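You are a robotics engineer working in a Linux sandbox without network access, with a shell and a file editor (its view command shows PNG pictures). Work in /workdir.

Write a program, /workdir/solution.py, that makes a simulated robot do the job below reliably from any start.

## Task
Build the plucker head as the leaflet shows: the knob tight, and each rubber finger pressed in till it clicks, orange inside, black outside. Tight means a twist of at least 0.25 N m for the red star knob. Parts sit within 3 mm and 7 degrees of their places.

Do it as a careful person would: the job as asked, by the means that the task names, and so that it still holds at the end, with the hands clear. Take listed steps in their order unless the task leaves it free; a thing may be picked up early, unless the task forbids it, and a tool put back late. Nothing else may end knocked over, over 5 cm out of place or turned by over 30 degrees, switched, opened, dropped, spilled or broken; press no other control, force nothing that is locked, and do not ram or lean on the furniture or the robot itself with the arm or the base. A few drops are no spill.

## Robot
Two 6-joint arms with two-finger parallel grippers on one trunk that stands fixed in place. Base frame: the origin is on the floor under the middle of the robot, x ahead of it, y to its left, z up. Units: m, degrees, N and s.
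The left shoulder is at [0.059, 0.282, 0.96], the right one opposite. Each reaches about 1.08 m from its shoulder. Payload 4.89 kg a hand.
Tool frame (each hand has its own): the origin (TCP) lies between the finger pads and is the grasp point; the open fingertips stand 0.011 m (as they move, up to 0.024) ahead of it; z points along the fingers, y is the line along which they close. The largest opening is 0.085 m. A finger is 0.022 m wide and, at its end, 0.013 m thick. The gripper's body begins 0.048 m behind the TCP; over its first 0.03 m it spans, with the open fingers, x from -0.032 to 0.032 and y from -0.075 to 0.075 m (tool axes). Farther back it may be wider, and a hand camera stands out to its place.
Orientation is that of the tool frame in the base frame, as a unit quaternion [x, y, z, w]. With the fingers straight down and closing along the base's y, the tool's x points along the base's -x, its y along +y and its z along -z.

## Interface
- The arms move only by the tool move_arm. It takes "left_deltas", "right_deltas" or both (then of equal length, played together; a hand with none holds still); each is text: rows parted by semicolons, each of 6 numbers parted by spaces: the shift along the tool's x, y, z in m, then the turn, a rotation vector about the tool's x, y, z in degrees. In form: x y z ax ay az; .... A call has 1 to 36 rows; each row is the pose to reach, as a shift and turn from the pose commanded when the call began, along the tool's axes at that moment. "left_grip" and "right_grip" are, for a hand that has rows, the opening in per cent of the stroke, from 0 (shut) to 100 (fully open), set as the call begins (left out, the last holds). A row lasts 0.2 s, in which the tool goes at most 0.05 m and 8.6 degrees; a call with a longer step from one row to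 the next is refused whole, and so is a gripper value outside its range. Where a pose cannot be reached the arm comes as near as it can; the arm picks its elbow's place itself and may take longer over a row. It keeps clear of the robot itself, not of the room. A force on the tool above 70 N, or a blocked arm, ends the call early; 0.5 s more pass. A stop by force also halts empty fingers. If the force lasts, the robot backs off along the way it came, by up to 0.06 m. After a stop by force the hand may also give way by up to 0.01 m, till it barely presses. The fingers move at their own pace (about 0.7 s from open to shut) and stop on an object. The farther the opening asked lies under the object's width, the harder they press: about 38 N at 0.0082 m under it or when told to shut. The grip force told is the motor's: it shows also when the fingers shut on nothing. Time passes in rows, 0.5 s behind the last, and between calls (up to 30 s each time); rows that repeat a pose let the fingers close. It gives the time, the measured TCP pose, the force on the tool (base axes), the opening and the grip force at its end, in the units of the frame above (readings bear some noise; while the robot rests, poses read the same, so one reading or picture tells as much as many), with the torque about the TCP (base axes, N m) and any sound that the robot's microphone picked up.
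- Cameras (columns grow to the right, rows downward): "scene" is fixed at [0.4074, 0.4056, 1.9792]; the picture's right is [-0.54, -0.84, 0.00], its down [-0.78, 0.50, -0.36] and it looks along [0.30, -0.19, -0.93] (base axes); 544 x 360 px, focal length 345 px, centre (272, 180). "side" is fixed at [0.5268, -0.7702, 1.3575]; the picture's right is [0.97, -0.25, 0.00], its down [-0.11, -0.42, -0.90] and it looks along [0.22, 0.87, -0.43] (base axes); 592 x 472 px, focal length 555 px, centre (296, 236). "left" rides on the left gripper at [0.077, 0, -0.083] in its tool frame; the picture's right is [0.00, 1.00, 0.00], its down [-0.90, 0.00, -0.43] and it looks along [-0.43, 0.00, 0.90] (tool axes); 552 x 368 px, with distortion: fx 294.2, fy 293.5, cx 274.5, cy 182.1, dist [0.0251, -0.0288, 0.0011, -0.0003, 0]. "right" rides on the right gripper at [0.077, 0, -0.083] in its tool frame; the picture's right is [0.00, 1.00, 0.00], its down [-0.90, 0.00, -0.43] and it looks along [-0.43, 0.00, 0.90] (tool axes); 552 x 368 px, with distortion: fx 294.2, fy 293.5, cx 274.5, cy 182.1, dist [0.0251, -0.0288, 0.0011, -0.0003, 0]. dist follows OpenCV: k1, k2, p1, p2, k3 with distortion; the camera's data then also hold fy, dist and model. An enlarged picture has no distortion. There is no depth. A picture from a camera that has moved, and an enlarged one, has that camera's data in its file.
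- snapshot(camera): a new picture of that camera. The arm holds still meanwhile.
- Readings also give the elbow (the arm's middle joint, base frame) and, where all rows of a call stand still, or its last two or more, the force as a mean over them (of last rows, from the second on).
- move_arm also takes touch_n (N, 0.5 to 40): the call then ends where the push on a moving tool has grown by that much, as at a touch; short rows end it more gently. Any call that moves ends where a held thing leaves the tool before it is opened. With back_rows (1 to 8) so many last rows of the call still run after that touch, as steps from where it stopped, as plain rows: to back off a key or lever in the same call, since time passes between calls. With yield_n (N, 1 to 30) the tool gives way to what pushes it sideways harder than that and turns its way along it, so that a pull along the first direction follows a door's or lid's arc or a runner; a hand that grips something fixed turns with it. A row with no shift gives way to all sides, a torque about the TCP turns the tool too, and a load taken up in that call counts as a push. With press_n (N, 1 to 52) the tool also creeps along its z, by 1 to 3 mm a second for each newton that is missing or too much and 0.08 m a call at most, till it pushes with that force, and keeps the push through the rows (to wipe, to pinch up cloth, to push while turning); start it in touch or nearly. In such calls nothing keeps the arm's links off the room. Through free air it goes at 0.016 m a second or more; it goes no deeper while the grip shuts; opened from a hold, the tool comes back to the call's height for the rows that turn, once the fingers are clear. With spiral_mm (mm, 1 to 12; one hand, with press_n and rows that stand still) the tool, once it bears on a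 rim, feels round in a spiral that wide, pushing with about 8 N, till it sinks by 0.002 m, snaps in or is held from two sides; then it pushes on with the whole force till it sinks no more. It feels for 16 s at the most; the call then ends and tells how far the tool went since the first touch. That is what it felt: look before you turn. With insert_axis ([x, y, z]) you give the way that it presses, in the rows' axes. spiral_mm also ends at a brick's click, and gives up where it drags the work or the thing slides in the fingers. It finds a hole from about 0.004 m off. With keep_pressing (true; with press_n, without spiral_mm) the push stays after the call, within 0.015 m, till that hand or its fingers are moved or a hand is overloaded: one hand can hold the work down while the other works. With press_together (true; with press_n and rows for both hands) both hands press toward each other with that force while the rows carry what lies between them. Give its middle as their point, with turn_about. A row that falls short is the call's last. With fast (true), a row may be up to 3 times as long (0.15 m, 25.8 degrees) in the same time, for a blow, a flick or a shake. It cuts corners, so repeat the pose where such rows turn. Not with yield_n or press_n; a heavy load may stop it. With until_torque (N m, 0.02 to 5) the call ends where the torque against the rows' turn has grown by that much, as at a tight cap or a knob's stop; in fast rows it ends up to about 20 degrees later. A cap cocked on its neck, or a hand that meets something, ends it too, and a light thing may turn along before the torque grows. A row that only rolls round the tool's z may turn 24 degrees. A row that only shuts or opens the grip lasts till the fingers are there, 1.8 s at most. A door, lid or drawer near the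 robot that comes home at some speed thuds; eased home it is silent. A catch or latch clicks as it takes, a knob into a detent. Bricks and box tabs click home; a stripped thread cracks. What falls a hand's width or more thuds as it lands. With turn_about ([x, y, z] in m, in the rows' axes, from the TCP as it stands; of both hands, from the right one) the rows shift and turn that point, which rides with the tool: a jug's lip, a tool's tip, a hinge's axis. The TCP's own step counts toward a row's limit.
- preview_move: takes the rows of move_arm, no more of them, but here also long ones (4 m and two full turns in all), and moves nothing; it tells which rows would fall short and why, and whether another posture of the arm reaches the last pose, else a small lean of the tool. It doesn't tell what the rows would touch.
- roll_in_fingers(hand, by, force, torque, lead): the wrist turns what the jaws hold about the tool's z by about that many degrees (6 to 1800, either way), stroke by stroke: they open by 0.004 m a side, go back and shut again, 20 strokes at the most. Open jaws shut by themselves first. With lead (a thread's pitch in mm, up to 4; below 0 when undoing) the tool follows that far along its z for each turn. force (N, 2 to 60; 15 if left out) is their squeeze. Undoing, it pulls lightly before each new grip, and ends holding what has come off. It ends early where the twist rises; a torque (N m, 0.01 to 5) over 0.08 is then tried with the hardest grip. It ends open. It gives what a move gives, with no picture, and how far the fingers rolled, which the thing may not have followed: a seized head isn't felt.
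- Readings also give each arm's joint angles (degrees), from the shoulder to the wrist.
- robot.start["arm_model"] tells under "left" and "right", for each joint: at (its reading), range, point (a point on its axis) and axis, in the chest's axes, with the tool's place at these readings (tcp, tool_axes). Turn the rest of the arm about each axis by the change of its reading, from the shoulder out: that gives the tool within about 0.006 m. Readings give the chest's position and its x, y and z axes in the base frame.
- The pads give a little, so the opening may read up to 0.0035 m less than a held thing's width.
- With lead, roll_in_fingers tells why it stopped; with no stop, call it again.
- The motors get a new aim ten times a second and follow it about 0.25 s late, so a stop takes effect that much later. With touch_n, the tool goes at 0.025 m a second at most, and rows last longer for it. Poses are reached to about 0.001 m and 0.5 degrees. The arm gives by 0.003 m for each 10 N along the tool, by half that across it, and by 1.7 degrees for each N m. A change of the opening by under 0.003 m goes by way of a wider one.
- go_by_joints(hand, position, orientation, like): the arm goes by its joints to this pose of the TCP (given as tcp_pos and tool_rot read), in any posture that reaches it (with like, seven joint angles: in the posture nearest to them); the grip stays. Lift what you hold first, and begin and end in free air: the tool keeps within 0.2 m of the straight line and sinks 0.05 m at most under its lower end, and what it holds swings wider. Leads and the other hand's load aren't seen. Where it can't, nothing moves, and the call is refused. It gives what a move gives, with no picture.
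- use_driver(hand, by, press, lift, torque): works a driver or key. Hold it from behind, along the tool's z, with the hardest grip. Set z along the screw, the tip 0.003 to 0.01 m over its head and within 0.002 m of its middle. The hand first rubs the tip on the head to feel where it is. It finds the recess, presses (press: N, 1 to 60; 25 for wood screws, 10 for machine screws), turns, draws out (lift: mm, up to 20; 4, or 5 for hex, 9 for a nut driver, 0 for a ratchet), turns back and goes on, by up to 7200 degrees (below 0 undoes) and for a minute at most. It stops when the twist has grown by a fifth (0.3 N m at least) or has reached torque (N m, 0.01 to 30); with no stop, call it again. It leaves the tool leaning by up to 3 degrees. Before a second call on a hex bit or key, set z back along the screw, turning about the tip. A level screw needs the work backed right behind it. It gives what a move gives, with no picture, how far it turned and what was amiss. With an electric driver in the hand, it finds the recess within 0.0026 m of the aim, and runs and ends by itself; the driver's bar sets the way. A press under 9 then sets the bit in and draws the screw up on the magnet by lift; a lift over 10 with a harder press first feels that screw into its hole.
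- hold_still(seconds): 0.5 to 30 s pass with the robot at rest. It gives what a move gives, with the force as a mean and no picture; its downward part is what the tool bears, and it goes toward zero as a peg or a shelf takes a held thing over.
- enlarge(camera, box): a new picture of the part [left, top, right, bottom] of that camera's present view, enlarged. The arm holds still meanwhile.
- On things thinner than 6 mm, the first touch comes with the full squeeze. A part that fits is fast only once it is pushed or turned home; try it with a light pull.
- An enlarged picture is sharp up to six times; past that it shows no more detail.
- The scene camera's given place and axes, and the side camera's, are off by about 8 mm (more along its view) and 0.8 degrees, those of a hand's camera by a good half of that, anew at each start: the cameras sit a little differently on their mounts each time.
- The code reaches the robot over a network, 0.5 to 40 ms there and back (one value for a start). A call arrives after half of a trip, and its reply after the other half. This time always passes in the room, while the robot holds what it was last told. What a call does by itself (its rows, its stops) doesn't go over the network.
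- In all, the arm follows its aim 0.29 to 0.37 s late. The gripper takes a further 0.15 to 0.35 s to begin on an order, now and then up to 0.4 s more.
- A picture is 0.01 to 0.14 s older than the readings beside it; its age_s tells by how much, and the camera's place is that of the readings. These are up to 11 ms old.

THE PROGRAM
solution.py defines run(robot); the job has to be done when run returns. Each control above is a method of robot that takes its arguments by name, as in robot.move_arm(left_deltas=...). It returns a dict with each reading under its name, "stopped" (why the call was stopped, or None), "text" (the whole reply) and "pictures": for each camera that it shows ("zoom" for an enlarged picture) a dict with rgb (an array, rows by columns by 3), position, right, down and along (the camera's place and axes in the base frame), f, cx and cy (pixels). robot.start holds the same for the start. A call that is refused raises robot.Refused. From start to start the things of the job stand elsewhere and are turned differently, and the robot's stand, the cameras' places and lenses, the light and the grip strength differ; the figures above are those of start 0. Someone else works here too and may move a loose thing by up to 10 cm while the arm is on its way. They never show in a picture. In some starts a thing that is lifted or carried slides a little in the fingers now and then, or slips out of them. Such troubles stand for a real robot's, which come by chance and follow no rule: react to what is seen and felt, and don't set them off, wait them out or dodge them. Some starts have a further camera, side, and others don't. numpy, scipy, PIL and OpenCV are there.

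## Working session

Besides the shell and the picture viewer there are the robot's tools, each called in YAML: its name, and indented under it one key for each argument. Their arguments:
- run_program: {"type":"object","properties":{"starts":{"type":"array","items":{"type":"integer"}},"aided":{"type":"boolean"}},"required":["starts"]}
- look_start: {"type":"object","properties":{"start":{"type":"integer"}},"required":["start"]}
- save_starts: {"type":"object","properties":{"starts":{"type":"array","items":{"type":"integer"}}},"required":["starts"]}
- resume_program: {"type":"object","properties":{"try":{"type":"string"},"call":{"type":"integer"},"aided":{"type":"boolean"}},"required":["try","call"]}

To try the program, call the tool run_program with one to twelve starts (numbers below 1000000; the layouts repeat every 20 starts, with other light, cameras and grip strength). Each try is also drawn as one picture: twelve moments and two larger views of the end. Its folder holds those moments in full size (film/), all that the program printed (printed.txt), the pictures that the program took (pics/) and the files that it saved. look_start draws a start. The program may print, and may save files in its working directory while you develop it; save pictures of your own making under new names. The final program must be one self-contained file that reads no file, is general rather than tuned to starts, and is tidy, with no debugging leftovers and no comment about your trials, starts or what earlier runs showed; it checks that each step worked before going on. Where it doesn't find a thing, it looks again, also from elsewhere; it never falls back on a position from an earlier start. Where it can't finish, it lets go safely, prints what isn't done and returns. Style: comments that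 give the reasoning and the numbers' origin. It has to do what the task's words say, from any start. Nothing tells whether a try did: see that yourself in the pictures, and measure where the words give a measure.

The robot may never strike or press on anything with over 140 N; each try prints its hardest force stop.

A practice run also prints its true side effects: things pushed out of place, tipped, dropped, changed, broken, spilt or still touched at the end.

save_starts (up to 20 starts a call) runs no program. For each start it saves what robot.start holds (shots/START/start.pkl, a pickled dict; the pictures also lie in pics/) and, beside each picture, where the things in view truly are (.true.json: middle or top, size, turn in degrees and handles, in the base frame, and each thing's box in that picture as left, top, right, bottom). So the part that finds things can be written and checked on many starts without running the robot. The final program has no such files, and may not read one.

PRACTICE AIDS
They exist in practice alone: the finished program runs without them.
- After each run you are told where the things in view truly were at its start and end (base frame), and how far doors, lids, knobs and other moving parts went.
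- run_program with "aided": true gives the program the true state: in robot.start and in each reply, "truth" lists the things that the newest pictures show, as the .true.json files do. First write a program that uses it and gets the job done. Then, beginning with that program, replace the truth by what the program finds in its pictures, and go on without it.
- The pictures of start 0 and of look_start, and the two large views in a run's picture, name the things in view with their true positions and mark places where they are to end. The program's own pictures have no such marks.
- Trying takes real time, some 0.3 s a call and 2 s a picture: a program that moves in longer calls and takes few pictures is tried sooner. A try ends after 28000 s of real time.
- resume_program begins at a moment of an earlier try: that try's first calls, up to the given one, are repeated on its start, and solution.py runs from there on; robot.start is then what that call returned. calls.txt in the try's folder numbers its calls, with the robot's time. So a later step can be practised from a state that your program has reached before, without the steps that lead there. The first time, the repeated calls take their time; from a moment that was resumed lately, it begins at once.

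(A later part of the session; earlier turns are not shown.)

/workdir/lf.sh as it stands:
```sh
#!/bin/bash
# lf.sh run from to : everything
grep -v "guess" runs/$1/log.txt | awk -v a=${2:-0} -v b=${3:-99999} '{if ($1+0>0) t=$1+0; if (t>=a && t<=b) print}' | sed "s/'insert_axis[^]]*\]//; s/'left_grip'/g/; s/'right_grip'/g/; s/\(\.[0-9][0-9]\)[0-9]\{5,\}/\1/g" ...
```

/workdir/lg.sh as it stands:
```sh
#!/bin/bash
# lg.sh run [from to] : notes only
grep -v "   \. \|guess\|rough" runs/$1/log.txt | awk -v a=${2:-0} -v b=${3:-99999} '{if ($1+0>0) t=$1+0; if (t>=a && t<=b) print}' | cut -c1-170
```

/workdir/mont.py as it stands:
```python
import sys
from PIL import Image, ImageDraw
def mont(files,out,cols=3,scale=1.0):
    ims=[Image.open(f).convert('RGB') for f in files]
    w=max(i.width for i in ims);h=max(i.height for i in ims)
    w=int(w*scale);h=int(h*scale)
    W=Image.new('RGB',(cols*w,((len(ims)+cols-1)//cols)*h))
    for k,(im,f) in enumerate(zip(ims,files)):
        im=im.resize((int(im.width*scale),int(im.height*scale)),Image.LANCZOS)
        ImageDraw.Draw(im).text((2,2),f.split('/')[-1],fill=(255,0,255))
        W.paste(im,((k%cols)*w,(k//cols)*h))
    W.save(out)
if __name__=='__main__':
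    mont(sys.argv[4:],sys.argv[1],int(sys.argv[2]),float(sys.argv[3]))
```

```bash
cd /workdir; grep -h "head moved\|MISHAP\|INJECT" runs/043_start*/log.txt | cut -c1-120; t=$(grep "last look left washer" runs/043_start19/log.txt | head -1 | awk '{print int($1)}'); ./lf.sh 043_start19 $t 900 190 | grep -v "guess\|^      " | head -260
```

```text
 161.6 INJECT shift
 199.6 MISHAP the knob is not on its seat
 218.4 head moved [-4.15  1.97  0.3 ] [-0.02  0.08 -0.03]
 469.3 head moved [-0.18  0.12 -0.08] [ 0.    0.02 -0.01]
  47.7 INJECT shift
 103.2 MISHAP the ring is not on its seat
 133.6 head moved [-40.19 -30.13  -0.26] [-0.   -0.07 -0.01]
 152.3 MISHAP the ring part is out of reach
 184.4 head moved [-0.17  0.02  0.34] [ 0.06  0.08 -0.04]
 203.2 MISHAP the ring part is out of reach
 243.7 head moved [ 0.39  0.03 -0.37] [ 0.04 -0.04 -0.02]
 262.6 MISHAP the ring part is out of reach
 306.2 head moved [-0.2  -0.19  0.48] [0.03 0.06 0.06]
 325.3 MISHAP the ring part is out of reach
 356.1 head moved [ 0.06  0.05 -0.12] [ 0.03 -0.02  0.01]
 413.9 MISHAP the ring is nowhere to be seen
 434.9 head moved [0.04 0.14 0.08] [ 0.04 -0.03 -0.03]
 454.6 MISHAP the ring part is out of reach
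 496.0 head moved [-0.02 -0.07  0.09] [ 0.02  0.01 -0.01]
 554.0 MISHAP the ring is nowhere to be seen
 430.1 head moved [-0.18 -0.17  0.1 ] [-0.01 -0.02 -0.02]
 692.5 INJECT shift
 903.2 MISHAP the black finger does not click in
 959.6 head moved [-5.19  4.25  0.18] [-0.1   0.21 -1.91]
 593.9 MISHAP the washer part left the left hand
 616.1 head moved [ 0.04 -0.   -0.18] [-0.   -0.05  0.01]
 763.1 MISHAP the washer part left the left hand
 785.8 head moved [-0.02  0.14  0.21] [0.03 0.02 0.01]
1047.5 MISHAP the washer is not on its seat
1066.9 head moved [ 0.13 -0.22 -0.18] [-0.05 -0.08 -0.06]
1124.6 MISHAP the washer is nowhere to be seen
1146.1 head moved [-0.1   0.25  0.28] [ 0.07  0.11 -0.  ]
1221.7 MISHAP the washer is nowhere to be seen
1240.0 head moved [-0.01 -0.2  -0.38] [-0.02 -0.05  0.  ]
1293.8 MISHAP the washer is nowhere to be seen
1313.8 head moved [-0.11 -0.11  0.28] [-0.03  0.03 -0.02]
1388.4 MISHAP the washer is nowhere to be seen
1406.6 head moved [-0.05  0.1  -0.01] [ 0.04 -0.    0.01]
1464.1 MISHAP the washer is nowhere to be seen
 418.9 head moved [ 0.31  0.11 -0.38] [ 0.02 -0.14  0.01]
 870.6 INJECT shift
 975.3 MISHAP the black finger does not click in
1035.0 head moved [ 5.94 -3.11 -0.64] [-0.05 -0.02 -0.31]
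 135.8 INJECT shift
 169.6 MISHAP the washer is not on its seat
 194.9 head moved [ 19.87 -35.32  -0.07] [-0.07 -0.03 -9.94]
 518.0 head moved [ 0.05  0.04 -0.11] [-0.02  0.    0.01]
 635.8 MISHAP the orange finger slides in the jaws
 673.8 head moved [-0.13 -0.05  0.03] [0.01 0.   0.04]
 151.0    . l n=3  p=[648.9 341.3 914.5] F=[-0.1  0.4  0.2] T=[-0.02, -0.02, -0.01] o=51.3  
 151.0 last look left washer [648.7 341.6 844.7] tilt 1.4 yaw -0.1 0.74 [-0.14  0.09  0.07] cost 1.10
 152.1    . l n=2  p=[648.8 342.  913.9] F=[-0.2  0.6 -0.2] T=[0.01, -0.01, 0.04] o=51.3  
 153.1    . l n=2  p=[647.8 342.  914.7] F=[ 0.4  0.  -0.9] T=[0.02, -0.01, 0.04] o=51.3  
 155.8    . l n=7 {'touch_n': 6} p=[649.5 341.2 867.6] F=[ 0.5  1.  -0.2] T=[-0.02, -0.02, 0.03] o=51.3  
 157.9    . l n=1 {g: 0.0} p=[649.2 341.3 867.7] F=[ 0.1 -0.1  0.2] T=[0.04, 0.04, 0.02] o=35.6  
 159.2    . l n=3  p=[649.1 341.4 872.7] F=[-0.2  0.3 -3.2] T=[0.08, 0.2, 0.07] o=35.6  
 159.2 lifted [-0.16  0.29 -3.17]
 160.2    . l n=2  p=[648.9 341.7 867.8] F=[-1.1 -0.6 -2.4] T=[0.03, 0.0, 0.04] o=35.6  
 160.2 hold tray 6.92 [685.11 247.84 844.5 ] [-0.13  0.48 -0.87] [ 0.23 -0.83 -0.5 ]
 165.6    . r n=19 {g: 0.0} p=[602.1 159.1 988.6] F=[ 0.3 -0.2  0.3] T=[0.0, 0.0, -0.02] o=0.0  
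 167.7    . r n=7  p=[686.8 247.3 894.8] F=[-0.2 -0.2 -0.2] T=[0.01, 0.01, 0.02] o=0.0  
 169.9    . r n=8 {'touch_n': 4} p=[684.5 249.2 870. ] F=[0.3 0.6 0.4] T=[0.0, 0.03, 0.02] o=0.0 stopped in row 8 (right hand): the force on the tool changed by as much as was asked; the com
 173.0    . r n=12 {'press_n': 35, 'keep_pressing': True, } p=[684.4 248.9 869.8] F=[-5.8 -3.5 29.6] T=[-0.03, 0.28, 0.0] o=0.0  
 175.1    . l n=1 {g: 51.29} p=[648.5 341.5 868.3] F=[ 0.6 -0.  -0.2] T=[0.01, -0.02, 0.02] o=43.7  
 176.2    . l n=2  p=[649.9 342.  865.7] F=[-0.1 -1.1  0.2] T=[0.0, 0.0, -0.03] o=43.7  
 177.2    . l n=2  p=[649.4 340.9 866.4] F=[ 0.5 -0.4 -0.2] T=[0.0, 0.01, 0.0] o=43.7  
 178.5    . l n=1 {g: 0.0} p=[648.8 340.8 866.9] F=[-0.5  0.2  1.6] T=[0.01, 0.11, 0.05] o=35.8  
 179.5    . l n=2  p=[648.8 340.9 866.9] F=[ -0.6  -0.8 -10.4] T=[0.01, 0.02, 0.02] o=35.8  
 181.1    . l n=0 pull p=[648.8 340.9 867. ] F=[ -1.   -0.8 -11.2] T=[-0.03, 0.08, 0.06] o=35.8  
 182.1    . l n=2  p=[648.8 340.9 867.1] F=[ -0.5   0.1 -11.3] T=[-0.01, 0.08, 0.05] o=35.8  
 197.6    . l n=0 pull p=[648.9 341.1 867.4] F=[ -1.1  -0.4 -10.4] T=[0.01, 0.03, 0.06] o=35.8  
 198.7    . l n=2  p=[648.9 341.1 867.4] F=[-0.6  0.  -9.1] T=[0.0, 0.05, 0.07] o=35.8  
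 214.2    . l n=0 pull p=[648.9 341.2 867.8] F=[-0.8 -0.2 -9.2] T=[-0.01, 0.04, 0.09] o=35.8  
 215.2    . l n=2  p=[649.  341.2 867.8] F=[ -1.4  -0.9 -11.8] T=[-0.03, 0.03, 0.08] o=35.8  
 230.8    . l n=0 pull p=[648.9 341.3 868.4] F=[ -1.5  -0.7 -10.7] T=[-0.04, 0.05, 0.11] o=35.8  
 231.8    . l n=2  p=[648.9 341.3 868.4] F=[-0.1 -1.4 -8.9] T=[-0.01, 0.07, 0.08] o=35.8  
 247.3    . l n=0 pull p=[649.  341.3 868.8] F=[-1.2 -0.4 -9.3] T=[0.0, 0.02, 0.1] o=35.8  
 248.4    . l n=2  p=[649.  341.3 868.8] F=[ -1.1  -0.3 -11.8] T=[0.04, 0.04, 0.11] o=35.8  
 263.9    . l n=0 pull p=[649.4 341.3 869.2] F=[ -1.6  -0.7 -10.7] T=[0.01, 0.08, 0.1] o=35.8  
 264.9    . l n=2  p=[649.4 341.3 869.2] F=[-0.9 -0.4 -9.5] T=[0.0, 0.05, 0.09] o=35.8  
 280.4    . l n=0 pull p=[649.4 341.3 869.6] F=[-1.3 -0.4 -9.4] T=[0.04, 0.03, 0.11] o=35.8  
 281.5    . l n=2  p=[649.4 341.3 869.7] F=[ -1.8   2.7 -11.4] T=[0.04, 0.06, 0.1] o=35.8  
 297.0    . l n=0 pull p=[649.2 341.3 870.3] F=[ -2.3   2.  -10.1] T=[0.06, 0.03, 0.07] o=35.8  
 298.1    . l n=2  p=[649.2 341.3 870.3] F=[ -1.7   1.6 -10. ] T=[0.03, 0.07, 0.09] o=35.8  
 313.6    . l n=0 pull p=[649.3 341.2 870.7] F=[ -2.4   2.1 -10.2] T=[0.06, 0.04, 0.13] o=35.8  
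 315.7    . l n=1 {g: 51.52} p=[649.6 341.3 870.6] F=[-1.6  0.2 -0.8] T=[0.0, 0.02, 0.0] o=43.8  
 316.7    . l n=2  p=[648.2 340.6 870.5] F=[0.3 0.5 0.7] T=[0.02, 0.01, 0.02] o=43.8  
 317.8    . l n=2  p=[649.3 340.9 866.2] F=[-0.2  0.   0. ] T=[0.0, 0.02, 0.03] o=43.8  
 319.9    . l n=1 {g: 0.0} p=[649.5 341.1 866.7] F=[-1.4  0.1  2. ] T=[0.03, 0.03, 0.05] o=35.8  
 320.9    . l n=2  p=[649.4 341.4 866.9] F=[ -0.8  -0.6 -10.2] T=[0.03, 0.01, 0.06] o=35.8  
 322.4    . l n=0 pull p=[649.4 341.4 867. ] F=[ -1.5  -0.8 -10.9] T=[-0.05, 0.07, 0.08] o=35.8  
 323.5    . l n=2  p=[649.4 341.4 867. ] F=[ -1.9  -1.2 -10.7] T=[-0.01, 0.08, 0.06] o=35.8  
 339.0    . l n=0 pull p=[649.6 341.2 867.7] F=[ -1.9  -0.8 -11.1] T=[-0.04, 0.06, 0.09] o=35.8  
 340.1    . l n=2  p=[649.6 341.2 867.7] F=[ -1.9  -0.7 -11. ] T=[0.0, 0.01, 0.08] o=35.8  
 355.6    . l n=0 pull p=[649.6 341.2 868.2] F=[ -1.8  -0.8 -10.9] T=[-0.05, 0.04, 0.09] o=35.8  
 356.6    . l n=2  p=[649.7 341.4 868.1] F=[ -1.8  -0.3 -11.9] T=[-0.01, 0.02, 0.1] o=35.8  
 372.1    . l n=0 pull p=[649.6 341.3 868.8] F=[ -2.2  -0.7 -10.3] T=[-0.04, -0.06, 0.07] o=35.8  
 373.2    . l n=2  p=[649.6 341.3 868.8] F=[-1.6 -0.4 -8.9] T=[-0.05, -0.02, 0.12] o=35.8  
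 388.7    . l n=0 pull p=[649.6 341.4 869.2] F=[-2.3 -0.3 -8.8] T=[-0.06, -0.11, 0.11] o=35.8  
 389.8    . l n=2  p=[649.6 341.4 869.3] F=[ -2.7  -1.  -11.2] T=[-0.06, -0.13, 0.12] o=35.8  
 405.3    . l n=0 pull p=[650.4 341.6 872.2] F=[ 0.9  0.3 -7.1] T=[0.05, -0.02, 0.09] o=35.8  
 406.3    . l n=2  p=[650.4 341.6 872.2] F=[ 3.7  1.  -7.2] T=[0.03, -0.09, 0.13] o=35.8  
 421.9    . l n=0 pull p=[650.3 341.6 872.5] F=[ 3.1  0.8 -7.5] T=[0.01, -0.17, 0.13] o=35.8  
 422.9    . l n=2  p=[650.4 341.4 873.2] F=[ 0.6  0.5 -2.2] T=[0.06, 0.23, 0.03] o=37.4  
 438.4    . l n=0 pull p=[650.4 341.5 874.4] F=[ 2.7  0.  -5.7] T=[-0.01, -0.07, 0.12] o=35.3  
 439.5    . l n=2  p=[650.4 341.5 874.5] F=[ 3.3 -0.2 -7.7] T=[0.02, -0.03, 0.09] o=35.3  
 455.0    . l n=0 pull p=[650.4 341.5 874.7] F=[ 3.2  0.5 -7.6] T=[0.01, -0.05, 0.15] o=35.3  
 456.9    . l n=1 {g: 50.94} p=[650.2 341.1 875.2] F=[-0.3 -0.1 -0.1] T=[0.0, 0.02, 0.03] o=42.9  
 457.9    . l n=2  p=[648.  341.2 867.4] F=[-0.3  0.4  0.6] T=[0.01, 0.0, 0.01] o=42.9  
 459.0    . l n=2  p=[649.4 342.  867.4] F=[ 0.   0.  -0.2] T=[0.01, -0.03, -0.01] o=42.9  
 460.2    . l n=1 {g: 0.0} p=[650.6 341.7 867.2] F=[ 2.5 -0.7  0.5] T=[-0.07, -0.08, 0.01] o=35.6  
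 461.3    . l n=2  p=[650.7 341.6 867.3] F=[ 4.8 -0.7 -8.6] T=[0.02, -0.05, 0.1] o=35.6  
 462.8    . l n=0 pull p=[650.7 341.6 867.3] F=[ 4.2  0.2 -8.4] T=[0.01, -0.07, 0.08] o=35.6  
 463.8    . l n=2  p=[650.6 341.6 867.6] F=[  4.5   0.6 -11.2] T=[0.0, -0.08, 0.13] o=35.6  
 479.3    . l n=0 pull p=[650.3 341.6 868.4] F=[ 4.3  0.3 -9.6] T=[-0.01, -0.2, 0.12] o=35.6  
 480.4    . l n=2  p=[650.3 341.6 868.4] F=[ 4.1  0.3 -8.6] T=[-0.04, -0.18, 0.11] o=35.6  
 495.9    . l n=0 pull p=[650.3 341.8 869.5] F=[ 3.8  0.5 -8.6] T=[-0.06, -0.21, 0.11] o=35.6  
 497.0    . l n=2  p=[650.2 341.8 869.5] F=[ 4.3  0.8 -8.9] T=[-0.06, -0.29, 0.13] o=35.6  
 501.6    . l n=0 pull p=[650.4 341.9 869.2] F=[ 3.8  0.6 -9.3] T=[0.0, -0.08, 0.06] o=35.6 stopped (right hand): the force on the tool passed its limit at 70 N (the readings are from after 
 502.7    . l n=2  p=[650.3 342.1 869.2] F=[ 1.3  0.  -2.6] T=[-0.01, -0.05, 0.1] o=35.6  ['stops so far: 1, the hardest at 70 N']
 518.2    . l n=0 pull p=[650.3 342.1 869.3] F=[-0.2 -0.1 -3. ] T=[0.0, -0.04, 0.05] o=35.6  ['stops so far: 1, the hardest at 70 N']
 519.3    . l n=2  p=[649.8 341.9 871.2] F=[ 0.2  0.  -6.3] T=[0.0, -0.04, 0.12] o=35.6  ['stops so far: 1, the hardest at 70 N']
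 534.8    . l n=0 pull p=[649.8 342.  871.3] F=[ 0.   0.4 -5.7] T=[0.0, -0.1, 0.07] o=35.6  ['stops so far: 1, the hardest at 70 N']
 535.8    . l n=2  p=[649.8 341.8 872.5] F=[ 0.1 -0.1 -6.4] T=[0.01, -0.12, 0.06] o=35.6  ['stops so far: 1, the hardest at 70 N']
 551.3    . l n=0 pull p=[650.1 341.7 872.5] F=[-0.4  0.1 -5.5] T=[-0.05, -0.16, 0.13] o=35.6  ['stops so far: 1, the hardest at 70 N']
 552.4    . l n=2  p=[650.2 341.8 874.9] F=[ 0.4 -0.4 -6.3] T=[-0.08, -0.19, 0.1] o=35.6  ['stops so far: 1, the hardest at 70 N']
 567.9    . l n=0 pull p=[650.2 341.9 875.1] F=[-0.3 -0.  -5.6] T=[-0.11, -0.24, 0.1] o=35.6  ['stops so far: 1, the hardest at 70 N']
 569.0    . l n=2  p=[649.8 341.7 877.5] F=[ 0.  -0.2 -5.6] T=[-0.06, -0.08, 0.04] o=35.6  ['stops so far: 1, the hardest at 70 N']
 584.5    . l n=0 pull p=[649.4 342.3 881.6] F=[-0.3 -0.   0.3] T=[0.03, 0.01, 0.02] o=0.1  ['stops so far: 1, the hardest at 70 N']
 585.9    . r n=4  p=[687.7 247.1 989.5] F=[-0.5  1.2 -0.2] T=[0.01, -0.01, -0.01] o=0.0  ['stops so far: 1, the hardest at 70 N']
 587.0    . r n=2  p=[684.2 248.  989.2] F=[-0.7 -0.8 -0.2] T=[0.0, 0.03, -0.03] o=0.0  ['stops so far: 1, the hardest at 70 N']
 588.4    . r n=4  p=[600.6 161.8 987.9] F=[-0.7 -0.9  0.7] T=[-0.01, 0.03, 0.03] o=0.0  ['stops so far: 1, the hardest at 70 N']
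 589.5    . r n=2  p=[601.3 162.2 989.1] F=[ 0.2  0.6 -0.3] T=[0.03, 0.01, 0.01] o=0.0  ['stops so far: 1, the hardest at 70 N']
 593.9    . r n=19  p=[ 453.7 -550.8 1149. ] F=[-0.8  0.2  0.4] T=[-0.01, 0.03, 0.01] o=0.0  ['stops so far: 1, the hardest at 70 N']
 593.9 MISHAP the washer part left the left hand
 596.5    . l n=1 {g: 14.23} p=[648.9 341.9 882. ] F=[-0.2  0.   0.5] T=[0.0, -0.03, 0.03] o=12.0  ['stops so far: 1, the hardest at 70 N']
 598.0    . l n=4  p=[648.9 341.9 985.5] F=[-1.2 -0.1 -1.3] T=[-0.03, 0.0, 0.0] o=12.0  ['stops so far: 1, the hardest at 70 N']
 599.2    . r n=1 {g: 14.11} p=[ 454.4 -550.6 1149. ] F=[ 0.1 -0.4 -0. ] T=[-0.03, 0.0, -0.02] o=11.8  ['stops so far: 1, the hardest at 70 N']
 600.3    . l n=2  p=[649.1 341.9 986.8] F=[-0.5  0.7 -0.1] T=[0.03, 0.02, 0.02] o=12.0  ['stops so far: 1, the hardest at 70 N']
 602.8    . l n=9 {g: 99.99} p=[ 758.9  606.6 1135.4] F=[ 0.  -1.1 -0.8] T=[0.0, 0.0, 0.01] o=85.2  ['stops so far: 1, the hardest at 70 N']
 604.6    . l n=6 {g: 99.99} p=[ 604.9  479.7 1105.7] F=[-0.1 -0.9 -0.1] T=[0.03, 0.03, -0.01] o=85.2  ['stops so far: 1, the hardest at 70 N']
 606.6    . l n=6 {g: 99.99} p=[ 757.7  360.7 1135.8] F=[-0.1 -0.1 -1.5] T=[0.01, 0.01, -0.04] o=85.2  ['stops so far: 1, the hardest at 70 N']
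 608.5    . l n=6 {g: 99.99} p=[ 604.2  245.5 1107.4] F=[-0.4  0.1  0.1] T=[-0.01, 0.02, 0.03] o=85.2  ['stops so far: 1, the hardest at 70 N']
 610.5    . l n=6 {g: 99.99} p=[ 760.8  110.1 1138. ] F=[ 0.1 -0.2 -0.2] T=[0.0, -0.02, 0.0] o=85.2  ['stops so far: 1, the hardest at 70 N']
 612.5    . l n=6 {g: 99.99} p=[ 610.3    9.6 1108.5] F=[ 0.5  0.3 -0.5] T=[0.0, 0.01, -0.02] o=85.2  ['stops so far: 1, the hardest at 70 N']
 614.0    . l n=4 {g: 99.99} p=[ 677.4   25.4 1011.7] F=[0.8 0.2 0. ] T=[-0.02, -0.01, -0.03] o=84.9  ['stops so far: 1, the hardest at 70 N']
 616.1    . l n=7 {g: 99.99} p=[ 739.9   30.8 1031. ] F=[-0.3  0.8  0.2] T=[-0.01, -0.01, -0.02] o=85.4  ['stops so far: 1, the hardest at 70 N']
 616.1 [0.97]
 616.1 inspect plate [747.9  20.7 888.5] tilt 0.1 yaw -0.6 0.97
 616.1 head moved [ 0.04 -0.   -0.18] [-0.   -0.05  0.01]
 619.0    . l n=10 {g: 99.99} p=[572.8 308.4 995.7] F=[-0.3  0.3  0.6] T=[-0.02, 0.0, 0.0] o=85.4  ['stops so far: 1, the hardest at 70 N']
 621.1    . l n=7 {g: 99.99} p=[652.5 343.4 987.8] F=[0.2 0.1 0.5] T=[-0.02, 0.01, -0.01] o=85.4  ['stops so far: 1, the hardest at 70 N']
 621.1 [0.82]
 621.1 inspect washer [665.2 338.9 848.4] tilt 2.3 yaw -0.5 0.82
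 623.3    . l n=6 {g: 99.99} p=[531.9 189.7 995.9] F=[ 0.7  0.1 -0.1] T=[0.03, -0.01, 0.0] o=85.4  ['stops so far: 1, the hardest at 70 N']
 625.4    . l n=7 {g: 99.99} p=[ 614.5  206.9 1002.2] F=[0.3 0.6 0.4] T=[-0.02, -0.01, -0.01] o=85.4  ['stops so far: 1, the hardest at 70 N']
 625.4 [0.87 0.87 0.32 0.87]
 625.4 inspect knob [630.3 195.2 839.8] tilt 0.7 yaw 14.8 0.87
 625.4 tray [808.75 321.25   0.  ] [287.5 267.5] 90.00
 625.4 rack rack [ 761.7 -268.7  840.1] tilt 0.0 yaw -0.2 0.84
 625.4 fingers 
 638.5    . l n=5 {g: 60.0} p=[665.2 337.9 987.6] F=[ 0.1  0.8 -0.4] T=[-0.03, 0.02, -0.02] o=51.3  ['stops so far: 1, the hardest at 70 N']
 639.8    . l n=3  p=[663.7 339.4 917.3] F=[ 0.4  0.4 -0.1] T=[0.02, 0.0, 0.0] o=50.8  ['stops so far: 1, the hardest at 70 N']
 639.8 last look left washer [664.9 338.7 848.8] tilt 1.3 yaw -0.4 0.82 [-0.25 -0.19  0.39] cost 1.00
 640.9    . l n=2  p=[665.5 338.2 917.1] F=[-0.1  0.2 -0.6] T=[0.02, 0.04, -0.01] o=51.3  ['stops so far: 1, the hardest at 70 N']
 641.9    . l n=2  p=[664.7 337.6 917.4] F=[ 0.8 -0.4  0.1] T=[0.02, -0.01, 0.01] o=51.3  ['stops so far: 1, the hardest at 70 N']
 644.6    . l n=7 {'touch_n': 6} p=[665.  337.6 872.8] F=[-0.3 -0.3 -0.6] T=[0.0, 0.01, 0.04] o=50.8  ['stops so far: 1, the hardest at 70 N']
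 646.7    . l n=1 {g: 0.0} p=[664.7 337.5 872.9] F=[-0.4 -0.2 -0.1] T=[0.0, -0.01, -0.01] o=35.7  ['stops so far: 1, the hardest at 70 N']
 647.9    . l n=3  p=[664.7 337.7 878. ] F=[-0.  -0.2 -2.9] T=[-0.04, 0.03, -0.01] o=35.7  ['stops so far: 1, the hardest at 70 N']
 647.9 lifted [-0.02 -0.23 -2.9 ]
 649.0    . l n=2  p=[664.5 337.6 873.5] F=[ 0.1 -0.1 -2.9] T=[-0.01, 0.04, 0.03] o=35.7  ['stops so far: 1, the hardest at 70 N']
 649.0 hold tray 7.35 [700.56 243.51 844.5 ] [ 0.13  0.48 -0.87] [ 0.28 -0.86 -0.43]
 654.3    . r n=19 {g: 0.0} p=[614.6 158.2 995. ] F=[-0.7 -0.2 -1.3] T=[0.02, -0.01, 0.0] o=0.0  ['stops so far: 1, the hardest at 70 N']
 656.4    . r n=7  p=[701.4 242.1 894.1] F=[-0.3 -0.4 -0.4] T=[0.0, 0.01, -0.02] o=0.0  ['stops so far: 1, the hardest at 70 N']
 658.4    . r n=7 {'touch_n': 4} p=[700.8 244.1 871.6] F=[0.3 0.2 1.4] T=[-0.01, -0.01, 0.01] o=0.0  ['stops so far: 1, the hardest at 70 N']
 661.5    . r n=12 {'press_n': 35, 'keep_pressing': True, } p=[700.5 244.1 870.6] F=[-4.8 -3.3 29.4] T=[-0.07, 0.17, -0.01] o=0.0  ['stops so far: 1, the hardest at 70 N']
 664.2    . l n=1 {g: 51.41} p=[664.9 337.8 872.8] F=[ 0.  -0.1  0. ] T=[0.0, 0.01, 0.0] o=43.8  ['stops so far: 1, the hardest at 70 N']
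 665.3    . l n=2  p=[664.4 337.5 872.5] F=[ 0.3  0.2 -0.4] T=[0.03, 0.0, 0.0] o=43.8  ['stops so far: 1, the hardest at 70 N']
 666.4    . l n=2  p=[664.6 337.4 871. ] F=[-0.1 -0.4 -0.5] T=[-0.01, 0.04, 0.0] o=43.8  ['stops so far: 1, the hardest at 70 N']
 668.2    . l n=1 {g: 0.0} p=[665.  337.6 871.7] F=[-0.9 -0.2  0.6] T=[-0.01, 0.02, -0.02] o=35.8  ['stops so far: 1, the hardest at 70 N']
 669.3    . l n=2  p=[665.  337.6 871.8] F=[-0.6 -0.4 -7.9] T=[-0.02, 0.01, -0.01] o=35.8  ['stops so far: 1, the hardest at 70 N']
 670.8    . l n=0 pull p=[665.  337.6 871.8] F=[-1.5 -0.8 -8.1] T=[-0.02, 0.01, 0.0] o=35.8  ['stops so far: 1, the hardest at 70 N']
 671.9    . l n=2  p=[664.8 337.7 873. ] F=[ -2.4   0.  -12. ] T=[-0.03, 0.04, 0.14] o=35.8  ['stops so far: 1, the hardest at 70 N']
 687.4    . l n=0 pull p=[664.9 337.7 873.5] F=[ -1.8  -0.8 -10.7] T=[-0.01, 0.04, 0.07] o=35.8  ['stops so far: 1, the hardest at 70 N']
 688.4    . l n=2  p=[664.9 337.7 873.5] F=[-1.8 -0.4 -9.2] T=[-0.02, 0.05, 0.08] o=35.8  ['stops so far: 1, the hardest at 70 N']
 703.9    . l n=0 pull p=[664.9 337.7 873.8] F=[-1.5 -0.5 -9.3] T=[-0.03, 0.05, 0.08] o=35.8  ['stops so far: 1, the hardest at 70 N']
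 705.0    . l n=2  p=[665.4 338.  874.6] F=[-0.5 -0.7 -8.6] T=[-0.08, 0.11, 0.08] o=35.8  ['stops so far: 1, the hardest at 70 N']
 720.5    . l n=0 pull p=[665.5 337.5 876.2] F=[ 0.9 -0.7 -4.4] T=[-0.04, -0.01, 0.08] o=35.8  ['stops so far: 1, the hardest at 70 N']
 721.6    . l n=2  p=[665.7 337.5 876.6] F=[ -0.9  -0.1 -10.1] T=[0.02, 0.04, 0.15] o=35.8  ['stops so far: 1, the hardest at 70 N']
 737.1    . l n=0 pull p=[665.7 337.8 877.1] F=[-0.9 -0.7 -9.5] T=[-0.02, 0.02, 0.04] o=35.8  ['stops so far: 1, the hardest at 70 N']
 738.1    . l n=2  p=[665.2 337.7 877.7] F=[ 0.2 -0.2 -9.8] T=[0.01, -0.09, 0.12] o=35.8  ['stops so far: 1, the hardest at 70 N']
 753.6    . l n=0 pull p=[665.6 338.1 881.2] F=[0.8 0.1 1.4] T=[0.01, 0.01, 0.01] o=0.0  ['stops so far: 1, the hardest at 70 N']
 755.1    . r n=4  p=[701.3 244.1 971.7] F=[ 0.5  0.4 -1. ] T=[-0.05, -0.01, -0.03] o=0.0  ['stops so far: 1, the hardest at 70 N']
 756.1    . r n=2  p=[701.5 243.3 990.8] F=[ 0.2 -0.3  0.4] T=[0.05, -0.02, -0.05] o=0.0  ['stops so far: 1, the hardest at 70 N']
 757.6    . r n=4  p=[615.5 159.2 991.4] F=[ 0.2  1.  -0.7] T=[0.01, -0.05, 0.01] o=0.0  ['stops so far: 1, the hardest at 70 N']
 762.0    . r n=19  p=[ 455.3 -551.8 1148.2] F=[ 0.5 -0.7  0.6] T=[0.01, 0.0, 0.01] o=0.0  ['stops so far: 1, the hardest at 70 N']
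 763.1    . r n=2  p=[ 450.2 -549.3 1151.1] F=[0.2 0.4 0.2] T=[-0.03, -0.01, 0.0] o=0.0  ['stops so far: 1, the hardest at 70 N']
 763.1 MISHAP the washer part left the left hand
 764.5    . l n=1 {g: 14.11} p=[665.8 338.2 881.4] F=[-0.6 -0.1  4. ] T=[-0.01, 0.06, 0.02] o=12.6  ['stops so far: 1, the hardest at 70 N']
 766.0    . l n=4  p=[663.  338.3 985.8] F=[0.4 0.  0.8] T=[-0.01, 0.01, -0.03] o=12.2  ['stops so far: 1, the hardest at 70 N']
 767.9    . r n=1 {g: 14.11} p=[ 450.3 -549.3 1151.1] F=[-0.   0.2 -0. ] T=[-0.02, 0.02, -0.01] o=12.2  ['stops so far: 1, the hardest at 70 N']
 769.9    . l n=2  p=[664.3 337.6 987.8] F=[-0.9 -0.5  0.3] T=[0.04, 0.01, 0.03] o=12.2  ['stops so far: 1, the hardest at 70 N']
 772.4    . l n=9 {g: 99.99} p=[ 608.7  624.2 1107.3] F=[-0.4  0.3 -0.5] T=[0.02, 0.01, 0.01] o=85.5  ['stops so far: 1, the hardest at 70 N']
 774.3    . l n=6 {g: 99.99} p=[ 755.9  508.9 1134.9] F=[0.2 0.3 0.5] T=[-0.03, -0.05, 0.03] o=85.5  ['stops so far: 1, the hardest at 70 N']
 776.2    . l n=6 {g: 99.99} p=[ 604.8  392.  1104.6] F=[ 0.4 -0.2  0.7] T=[0.01, 0.0, 0.0] o=85.5  ['stops so far: 1, the hardest at 70 N']
 778.1    . l n=6 {g: 99.99} p=[ 759.3  265.5 1139.3] F=[0.2 1.6 0.6] T=[0.01, -0.01, 0.0] o=85.5  ['stops so far: 1, the hardest at 70 N']
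 780.0    . l n=6 {g: 99.99} p=[ 605.9  155.1 1107.1] F=[-0.3  0.3 -1.2] T=[0.01, 0.02, 0.02] o=85.5  ['stops so far: 1, the hardest at 70 N']
 782.0    . l n=6 {g: 99.99} p=[ 736.8   18.2 1125.4] F=[-0.4 -0.7  0.2] T=[-0.01, -0.03, 0.01] o=85.5  ['stops so far: 1, the hardest at 70 N']
 783.7    . l n=5 {g: 99.99} p=[ 677.4   28.2 1011.7] F=[ 0.3 -0.6  0.6] T=[0.0, 0.0, 0.02] o=85.5  ['stops so far: 1, the hardest at 70 N']
 785.8    . l n=7 {g: 99.99} p=[ 740.2   31.5 1033.2] F=[0.4 0.4 0.1] T=[-0.03, 0.03, 0.0] o=85.5  ['stops so far: 1, the hardest at 70 N']
 785.8 [0.97]
 785.8 inspect plate [747.9  20.9 888.7] tilt 0.1 yaw -0.6 0.97
 785.8 head moved [-0.02  0.14  0.21] [0.03 0.02 0.01]
 788.7    . l n=10 {g: 99.99} p=[574.3 308.5 997.8] F=[0.4 0.1 0.2] T=[-0.02, 0.03, 0.01] o=85.5  ['stops so far: 1, the hardest at 70 N']
 790.8    . l n=7 {g: 99.99} p=[ 648.4  347.9 1004.1] F=[ 0.3  0.5 -0.3] T=[0.01, -0.03, 0.01] o=85.5  ['stops so far: 1, the hardest at 70 N']
 790.8 [0.82]
 790.8 inspect washer [667.  339.9 847.9] tilt 2.3 yaw -0.1 0.82
 792.9    . l n=6 {g: 99.99} p=[532.  188.8 993.7] F=[-0.3  0.7  0.4] T=[-0.03, 0.04, 0.0] o=85.5  ['stops so far: 1, the hardest at 70 N']
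 795.1    . l n=7 {g: 99.99} p=[ 614.5  208.5 1004.1] F=[-0.6  0.  -0.5] T=[0.0, -0.02, 0.02] o=85.5  ['stops so far: 1, the hardest at 70 N']
 795.1 [0.88 0.88 0.3  0.88]
 795.1 inspect knob [630.  195.4 840.3] tilt 0.4 yaw 14.6 0.89
 795.1 tray [810.9  319.78   0.  ] [270.1  289.98] 1.33
 795.1 rack rack [ 761.9 -269.2  839.5] tilt 0.0 yaw -0.1 0.79
 795.1 fingers 
 804.7    . l n=6 {g: 60.0} p=[668.  338.9 988.3] F=[-0.2 -0.3 -0.4] T=[0.0, -0.01, 0.01] o=51.2  ['stops so far: 1, the hardest at 70 N']
 805.9    . l n=3  p=[666.1 338.1 916.6] F=[-0.7 -0.9 -0.5] T=[-0.01, -0.02, -0.05] o=51.2  ['stops so far: 1, the hardest at 70 N']
 805.9 last look left washer [667.1 339.7 848.1] tilt 1.2 yaw -0.1 0.82 [ 0.22 -0.21  0.23] cost 1.80
 807.0    . l n=2  p=[666.6 339.6 916.4] F=[ 0.4  0.3 -0.3] T=[0.01, 0.0, -0.03] o=51.2  ['stops so far: 1, the hardest at 70 N']
 809.7    . l n=7 {'touch_n': 6} p=[666.6 339.4 871.5] F=[ 0.1 -0.3  1. ] T=[-0.01, 0.01, 0.01] o=51.2  ['stops so far: 1, the hardest at 70 N']
 811.6    . l n=1 {g: 0.0} p=[666.6 339.4 871.6] F=[ 0.1 -0.1  0.1] T=[-0.03, -0.01, -0.01] o=34.8  ['stops so far: 1, the hardest at 70 N']
 812.8    . l n=3  p=[667.4 339.6 876.6] F=[-0.6 -0.1 -2.8] T=[-0.02, 0.12, -0.04] o=34.8  ['stops so far: 1, the hardest at 70 N']
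 812.8 lifted [-0.59 -0.1  -2.84]
 813.9    . l n=2  p=[666.3 339.3 871.5] F=[ 0.4  1.3 -2. ] T=[0.02, 0.03, -0.09] o=34.8  ['stops so far: 1, the hardest at 70 N']
 813.9 hold tray 0.84 [702.45 244.42 844.5 ] [ 0.25  0.43 -0.87] [ 0.05 -0.9  -0.43]
 819.1    . r n=19 {g: 0.0} p=[617.1 156.4 992.4] F=[-0.2 -0.7 -0.1] T=[0.01, -0.03, -0.01] o=0.2  ['stops so far: 1, the hardest at 70 N']
 821.2    . r n=7  p=[704.5 246.4 896.3] F=[-0.1 -0.4  0.6] T=[0.03, 0.02, 0.0] o=0.2  ['stops so far: 1, the hardest at 70 N']
 823.4    . r n=8 {'touch_n': 4} p=[702.1 244.6 871.1] F=[0.7 0.3 2.3] T=[-0.04, -0.03, -0.03] o=0.2  ['stops so far: 1, the hardest at 70 N']
 826.5    . r n=12 {'press_n': 35, 'keep_pressing': True, } p=[701.8 244.3 870.6] F=[-3.8 -2.9 29.3] T=[-0.04, 0.16, -0.01] o=0.2  ['stops so far: 1, the hardest at 70 N']
 827.5    . l n=2  p=[666.  339.2 871.5] F=[ 4.4  0.7 -8.9] T=[0.02, -0.04, -0.09] o=34.8  ['stops so far: 1, the hardest at 70 N']
 829.0    . l n=0 pull p=[666.  339.2 871.5] F=[ 4.5  0.8 -8.8] T=[0.04, -0.07, -0.11] o=34.8  ['stops so far: 1, the hardest at 70 N']
 830.1    . l n=2  p=[666.  339.2 871.6] F=[  5.2   0.2 -13.6] T=[0.01, -0.1, -0.09] o=34.8  ['stops so far: 1, the hardest at 70 N']
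 845.6    . l n=0 pull p=[666.  338.8 872.2] F=[  5.3   0.8 -12.7] T=[0.03, -0.08, -0.04] o=34.8  ['stops so far: 1, the hardest at 70 N']
 846.7    . l n=2  p=[666.  338.8 872.2] F=[  4.8   0.6 -12.7] T=[0.02, -0.09, -0.07] o=34.8  ['stops so far: 1, the hardest at 70 N']
 862.2    . l n=0 pull p=[665.9 338.8 872.7] F=[  4.8   0.7 -11.6] T=[0.01, -0.1, -0.08] o=34.8  ['stops so far: 1, the hardest at 70 N']
 863.2    . l n=2  p=[666.  339.  872.7] F=[  4.2   0.6 -11.2] T=[0.0, -0.13, -0.13] o=34.8  ['stops so far: 1, the hardest at 70 N']
 878.7    . l n=0 pull p=[665.5 339.  874.9] F=[ 3.6  0.7 -9.8] T=[0.0, -0.03, -0.03] o=34.8  ['stops so far: 1, the hardest at 70 N']
 879.8    . l n=2  p=[665.5 339.  875. ] F=[ -0.9  -0.8 -10.5] T=[-0.01, 0.01, -0.05] o=34.8  ['stops so far: 1, the hardest at 70 N']
 895.3    . l n=0 pull p=[665.4 339.  875.5] F=[ -1.8  -0.7 -10.4] T=[-0.01, 0.06, -0.06] o=34.8  ['stops so far: 1, the hardest at 70 N']
 896.4    . l n=2  p=[665.4 339.  875.6] F=[-2.8 -0.5 -8.5] T=[-0.01, 0.02, -0.07] o=34.8  ['stops so far: 1, the hardest at 70 N']
```

```bash
cd /workdir; ./lf.sh 043_start19 896 1050 150 | grep -v "guess\|^      " | cut -c1-135; ls runs/043_start19/v0[2-7]*; ls exp; ls dev
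```

```text
 896.4    . l n=2  p=[665.4 339.  875.6] F=[-2.8 -0.5 -8.5] T=[-0.01, 0.02, -0.07] o=34.8  ['stops so far: 1, the hardest at 70 N']
 911.9    . l n=0 pull p=[665.4 339.1 875.9] F=[-1.8 -0.5 -9.2] T=[-0.03, 0.06, -0.05] o=34.8  ['stops so far: 1, the hardest at 70 N']
 912.9    . l n=2  p=[665.4 339.1 876. ] F=[ -2.   -0.1 -11. ] T=[-0.02, 0.02, -0.05] o=34.8  ['stops so far: 1, the hardest at 70 N']
 928.4    . l n=0 pull p=[665.6 339.1 876.6] F=[ -1.9  -0.7 -10.3] T=[-0.02, 0.0, -0.06] o=34.8  ['stops so far: 1, the hardest at 70 N
 929.5    . l n=2  p=[665.7 339.1 876.6] F=[ -1.9  -0.8 -10.2] T=[-0.02, 0.08, -0.04] o=34.8  ['stops so far: 1, the hardest at 70 N']
 945.0    . l n=0 pull p=[665.4 338.7 879. ] F=[-2.5 -1.2 -5.2] T=[-0.01, 0.15, -0.07] o=34.8  ['stops so far: 1, the hardest at 70 N']
 947.6    . l n=1 {g: 50.35} p=[666.  338.8 878. ] F=[-0.3 -0.1 -0.4] T=[0.0, 0.0, 0.0] o=43.4  ['stops so far: 1, the hardest at 70 N'
 948.6    . l n=2  p=[666.9 339.5 871.4] F=[-1.4 -0.6  0.1] T=[0.0, 0.01, -0.01] o=43.6  ['stops so far: 1, the hardest at 70 N']
 949.7    . l n=2  p=[666.2 339.1 869.8] F=[ 0.1  0.3 -0.3] T=[0.01, 0.04, 0.0] o=43.6  ['stops so far: 1, the hardest at 70 N']
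 955.3    . l n=1 {g: 0.0} p=[665.2 338.9 868.6] F=[-3.7 -0.9 -0.8] T=[-0.04, 0.01, -0.41] o=16.5  ['stops so far: 1, the hardest at 70
 956.4    . l n=2  p=[665.1 338.9 869.3] F=[-2.2 -1.6 -8.5] T=[-0.11, 0.02, -0.39] o=16.5  ['stops so far: 1, the hardest at 70 N']
 957.9    . l n=0 pull p=[665.1 338.9 869.6] F=[-2.8 -1.1 -8.1] T=[-0.11, 0.03, -0.38] o=15.9  ['stops so far: 1, the hardest at 70 N']
 958.9    . l n=2  p=[665.3 339.1 870.2] F=[-1.4 -2.7 -3.7] T=[-0.18, 0.02, -0.36] o=15.9  ['stops so far: 1, the hardest at 70 N']
 974.5    . l n=0 pull p=[665.4 339.3 872.7] F=[-1.9 -2.6 -4.8] T=[-0.12, 0.01, -0.35] o=15.4  ['stops so far: 1, the hardest at 70 N']
 975.5    . l n=2  p=[665.5 339.3 873.1] F=[-4.6 -1.1 -7. ] T=[-0.09, 0.13, -0.28] o=15.4  ['stops so far: 1, the hardest at 70 N']
 991.0    . l n=0 pull p=[665.3 340.  877.1] F=[-6.4  0.1  1.3] T=[0.01, 0.17, -0.01] o=8.5  ['stops so far: 1, the hardest at 70 N']
 992.1    . l n=2  p=[666.1 340.3 880.4] F=[-2.9 -0.9  0. ] T=[0.0, 0.09, 0.01] o=8.5  ['stops so far: 1, the hardest at 70 N']
 993.6    . l n=0 pull p=[666.1 340.3 880.6] F=[-2.5 -0.1 -0.3] T=[-0.01, 0.07, 0.03] o=8.5  ['stops so far: 1, the hardest at 70 N']
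 994.6    . l n=2  p=[666.8 339.9 883.6] F=[-0.3 -0.8 -1.4] T=[-0.03, 0.01, 0.06] o=8.5  ['stops so far: 1, the hardest at 70 N']
 996.1    . l n=0 pull p=[666.7 339.9 883.5] F=[ 0.2  0.1 -0.7] T=[-0.04, -0.01, -0.01] o=8.5  ['stops so far: 1, the hardest at 70 N']
 997.2    . l n=2  p=[665.9 339.7 887.1] F=[ 0.3  0.2 -0.4] T=[-0.02, -0.04, 0.0] o=8.5  ['stops so far: 1, the hardest at 70 N']
 998.7    . l n=0 pull p=[665.9 339.7 887.1] F=[-0.  -0.1 -0.8] T=[-0.04, -0.01, -0.01] o=8.5  ['stops so far: 1, the hardest at 70 N']
1000.2    . r n=4  p=[704.  246.9 969.7] F=[ 0.3 -0.3  0.7] T=[0.0, -0.03, -0.03] o=0.2  ['stops so far: 1, the hardest at 70 N']
1001.2    . r n=2  p=[703.1 244.4 991.9] F=[-0.4 -0.2  0.3] T=[0.02, 0.02, -0.02] o=0.2  ['stops so far: 1, the hardest at 70 N']
1002.7    . r n=4  p=[619.2 157.4 990.7] F=[-0.7  0.5 -0.6] T=[0.0, 0.02, 0.01] o=0.2  ['stops so far: 1, the hardest at 70 N']
1007.1    . r n=19  p=[ 453.8 -548.8 1148.8] F=[-0.1 -0.2  0.8] T=[-0.03, 0.04, -0.01] o=0.2  ['stops so far: 1, the hardest at 70 N']
1007.1 inward 30 30 [28.17 27.86 27.75]
1010.7    . l n=10  p=[811.1 320.2 900.1] F=[-0.1  0.3 -1.5] T=[-0.01, 0.02, -0.02] o=8.5  ['stops so far: 1, the hardest at 70 N']
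1012.0    . l n=3  p=[808.6 320.3 987.3] F=[ 0.5 -0.7 -0.2] T=[-0.02, 0.04, 0.0] o=8.5  ['stops so far: 1, the hardest at 70 N']
1012.0 in hand washer as is 0.00 opening 8.50
1012.0 delivery left washer [747.7  20.6 918.7] tilt 0.1 yaw -90.1 cost 0.00 spin 21
1014.5    . l n=9  p=[749.1  19.2 987. ] F=[-0.2  0.  -0.7] T=[0.02, -0.03, 0.0] o=8.5  ['stops so far: 1, the hardest at 70 N']
1014.5 in hand washer as is 0.00 opening 8.50
1015.8    . l n=3 {'touch_n': 8} p=[747.   18.6 978.3] F=[-1.   0.1 -0.8] T=[0.0, -0.01, 0.0] o=8.5  ['stops so far: 1, the hardest at 
1016.8    . l n=2 {'touch_n': 8} p=[746.5  19.5 979.3] F=[-0.2  0.2 -0.4] T=[0.0, 0.0, 0.0] o=8.5  ['stops so far: 1, the hardest at 70
1018.2    . l n=3 {'touch_n': 8} p=[747.   19.1 970.2] F=[-2.9  1.2  6.9] T=[0.08, 0.08, 0.01] o=8.5  ['stops so far: 1, the hardest at
1019.3    . l n=2 {'touch_n': 8} p=[746.2  19.5 969.2] F=[-5.8  1.9 11.4] T=[0.07, 0.19, 0.0] o=8.5  ['stops so far: 1, the hardest at 
1020.3    . l n=9 {'touch_n': 3} p=[747.8  19.7 968. ] F=[ 0.   0.3 -1.2] T=[0.01, -0.03, 0.02] o=8.5 stopped in row 2 (left hand): the
1023.3    . l n=12 {'press_n': 8, 'keep_pressing': True, } p=[747.5  20.  965.3] F=[-4.1  2.4  6.3] T=[0.05, 0.13, 0.0] o=8.5  ['stops 
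1029.4    . l n=3 {'press_n': 10, 'spiral_mm': 3, } p=[741.8  21.8 947.8] F=[-4.4  1.6  5.6] T=[0.0, 0.02, 0.01] o=8.5 stopped in row 3
1029.4 fed washer [743.   22.6 927.2] tilt 2.1 yaw 54.3 [-4.69  1.95  8.44]
1030.5    . l n=2  p=[741.7  21.9 951.8] F=[ 0.6 -0.6 -1.1] T=[-0.01, -0.01, 0.0] o=8.5  ['stops so far: 1, the hardest at 70 N']
1030.5 in hand washer as is 0.07 opening 8.50
1032.0    . l n=3 {'touch_n': 8} p=[746.9  19.7 966.3] F=[-1.2  0.3 -0.7] T=[0.01, 0.02, -0.01] o=8.5  ['stops so far: 1, the hardest a
1033.1    . l n=9 {'touch_n': 3} p=[746.8  19.8 964.5] F=[-1.1  0.6  0.8] T=[0.04, 0.06, 0.01] o=8.5 stopped in row 3 (left hand): the 
1036.2    . l n=12 {'press_n': 8, 'keep_pressing': True, } p=[746.9  19.6 964.4] F=[-4.8  2.5  6.9] T=[0.04, 0.13, 0.0] o=8.5  ['stops 
1041.4    . l n=3 {'press_n': 10, 'spiral_mm': 5, } p=[741.6  22.  945.5] F=[-3.3  1.4  5.3] T=[0.0, 0.02, -0.01] o=8.5 stopped in row 
1041.4 fed washer [742.8  22.8 924.9] tilt 2.1 yaw 54.2 [-4.89  2.15  6.14]
1042.7    . l n=1 {g: 24.11} p=[741.6  22.  945.5] F=[-0.4  0.1  0.2] T=[0.0, 0.02, 0.0] o=20.8  ['stops so far: 1, the hardest at 70 N
1043.7    . l n=2  p=[742.   22.3 986.9] F=[-0.5  0.2  0.5] T=[-0.02, 0.01, 0.01] o=20.8  ['heard: thud, thud', 'stops so far: 1, the h
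1045.4    . l n=5 {g: 99.99} p=[ 677.9   27.6 1040.5] F=[-0.5 -0.4  0.7] T=[-0.01, 0.01, 0.01] o=85.0  ['stops so far: 1, the hardest a
1047.5    . l n=7 {g: 99.99} p=[ 738.3   29.4 1057. ] F=[0.4 0.4 0.5] T=[0.0, -0.04, 0.02] o=84.9  ['stops so far: 1, the hardest at 70
1047.5 [0.02]
1047.5 inspect washer [742.2  19.9 917.8] tilt 2.7 yaw 54.2 0.02
1047.5 MISHAP the washer is not on its seat
1048.5    . l n=1 {g: 100.0} p=[ 738.3   29.3 1057. ] F=[-0. -0.  0.] T=[0.01, -0.02, 0.0] o=85.5  ['stops so far: 1, the hardest at 70
1049.7    . r n=1 {g: 14.35} p=[ 453.3 -549.  1148.6] F=[0.1 0.4 0. ] T=[-0.03, -0.04, 0.02] o=12.1  ['stops so far: 1, the hardest at 
runs/043_start19/v020_0072.jpg
runs/043_start19/v021_0075.jpg
runs/043_start19/v022_0091.jpg
runs/043_start19/v023_0091.jpg
runs/043_start19/v024_0094.jpg
runs/043_start19/v025_0102.jpg
runs/043_start19/v026_0104.jpg
runs/043_start19/v027_0120.jpg
runs/043_start19/v028_0128.jpg
runs/043_start19/v029_0132.jpg
runs/043_start19/v030_0145.jpg
runs/043_start19/v031_0145.jpg
runs/043_start19/v032_0151.jpg
runs/043_start19/v039_0616.jpg
runs/043_start19/v040_0616.jpg
runs/043_start19/v041_0621.jpg
runs/043_start19/v042_0621.jpg
runs/043_start19/v043_0625.jpg
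runs/043_start19/v044_0625.jpg
runs/043_start19/v045_0639.jpg
runs/043_start19/v052_0785.jpg
runs/043_start19/v053_0785.jpg
runs/043_start19/v054_0790.jpg
runs/043_start19/v055_0790.jpg
runs/043_start19/v056_0795.jpg
runs/043_start19/v057_0795.jpg
runs/043_start19/v058_0805.jpg
runs/043_start19/v059_1012.jpg
runs/043_start19/v060_1014.jpg
runs/043_start19/v061_1030.jpg
runs/043_start19/v062_1047.jpg
runs/043_start19/v063_1047.jpg
runs/043_start19/v070_1066.jpg
runs/043_start19/v071_1066.jpg
base.py
faults.py
shift.py
torque.py
base0.py
cal.pkl
cal1.npy
cal1.py
cal2.py
depth.py
ds.py
ed.py
ex1.py
ex2.py
ex3.py
ex4.py
ex5.py
ex6.py
ex7.py
ex8.py
ex9.py
h.py
hand.py
meas.py
showl.py
slides.py
slips.py
st1.py
stats.py
t1.py
t10.py
t11.py
t12.py
t13.py
t14.py
t15.py
t16.py
t17.py
t18.py
t19.py
t2.py
t20.py
t3.py
t4.py
t5.py
t6.py
t7.py
t8.py
t9.py
vis0.py
```

```bash
cd /workdir; python3 mont.py pics/a.png 3 0.75 $(ls runs/043_start19/v01[4-9]* | head -4) runs/043_start19/v032* runs/043_start19/v041* runs/043_start19/v042* runs/043_start19/v045* runs/043_start19/v054* runs/043_start19/v055* runs/043_start19/v058* runs/043_start19/v059*; ./lg.sh 043_start19 0 75 | grep "inspect\|tray"
```

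```text
  33.2 inspect hub [747.6  20.6 840.2] tilt 0.1 yaw -90.1 0.77
  38.7 inspect ring [704.4 521.7 839.9] tilt 0.6 yaw -0.1 0.84
  43.1 inspect washer [648.9 341.5 844.7] tilt 1.8 yaw -0.2 0.81
  47.5 inspect knob [633.7 193.4 842.4] tilt 14.1 yaw 10.1 0.93
  47.5 tray [793.75 326.25   0.  ] [287.5 267.5] 90.00
```

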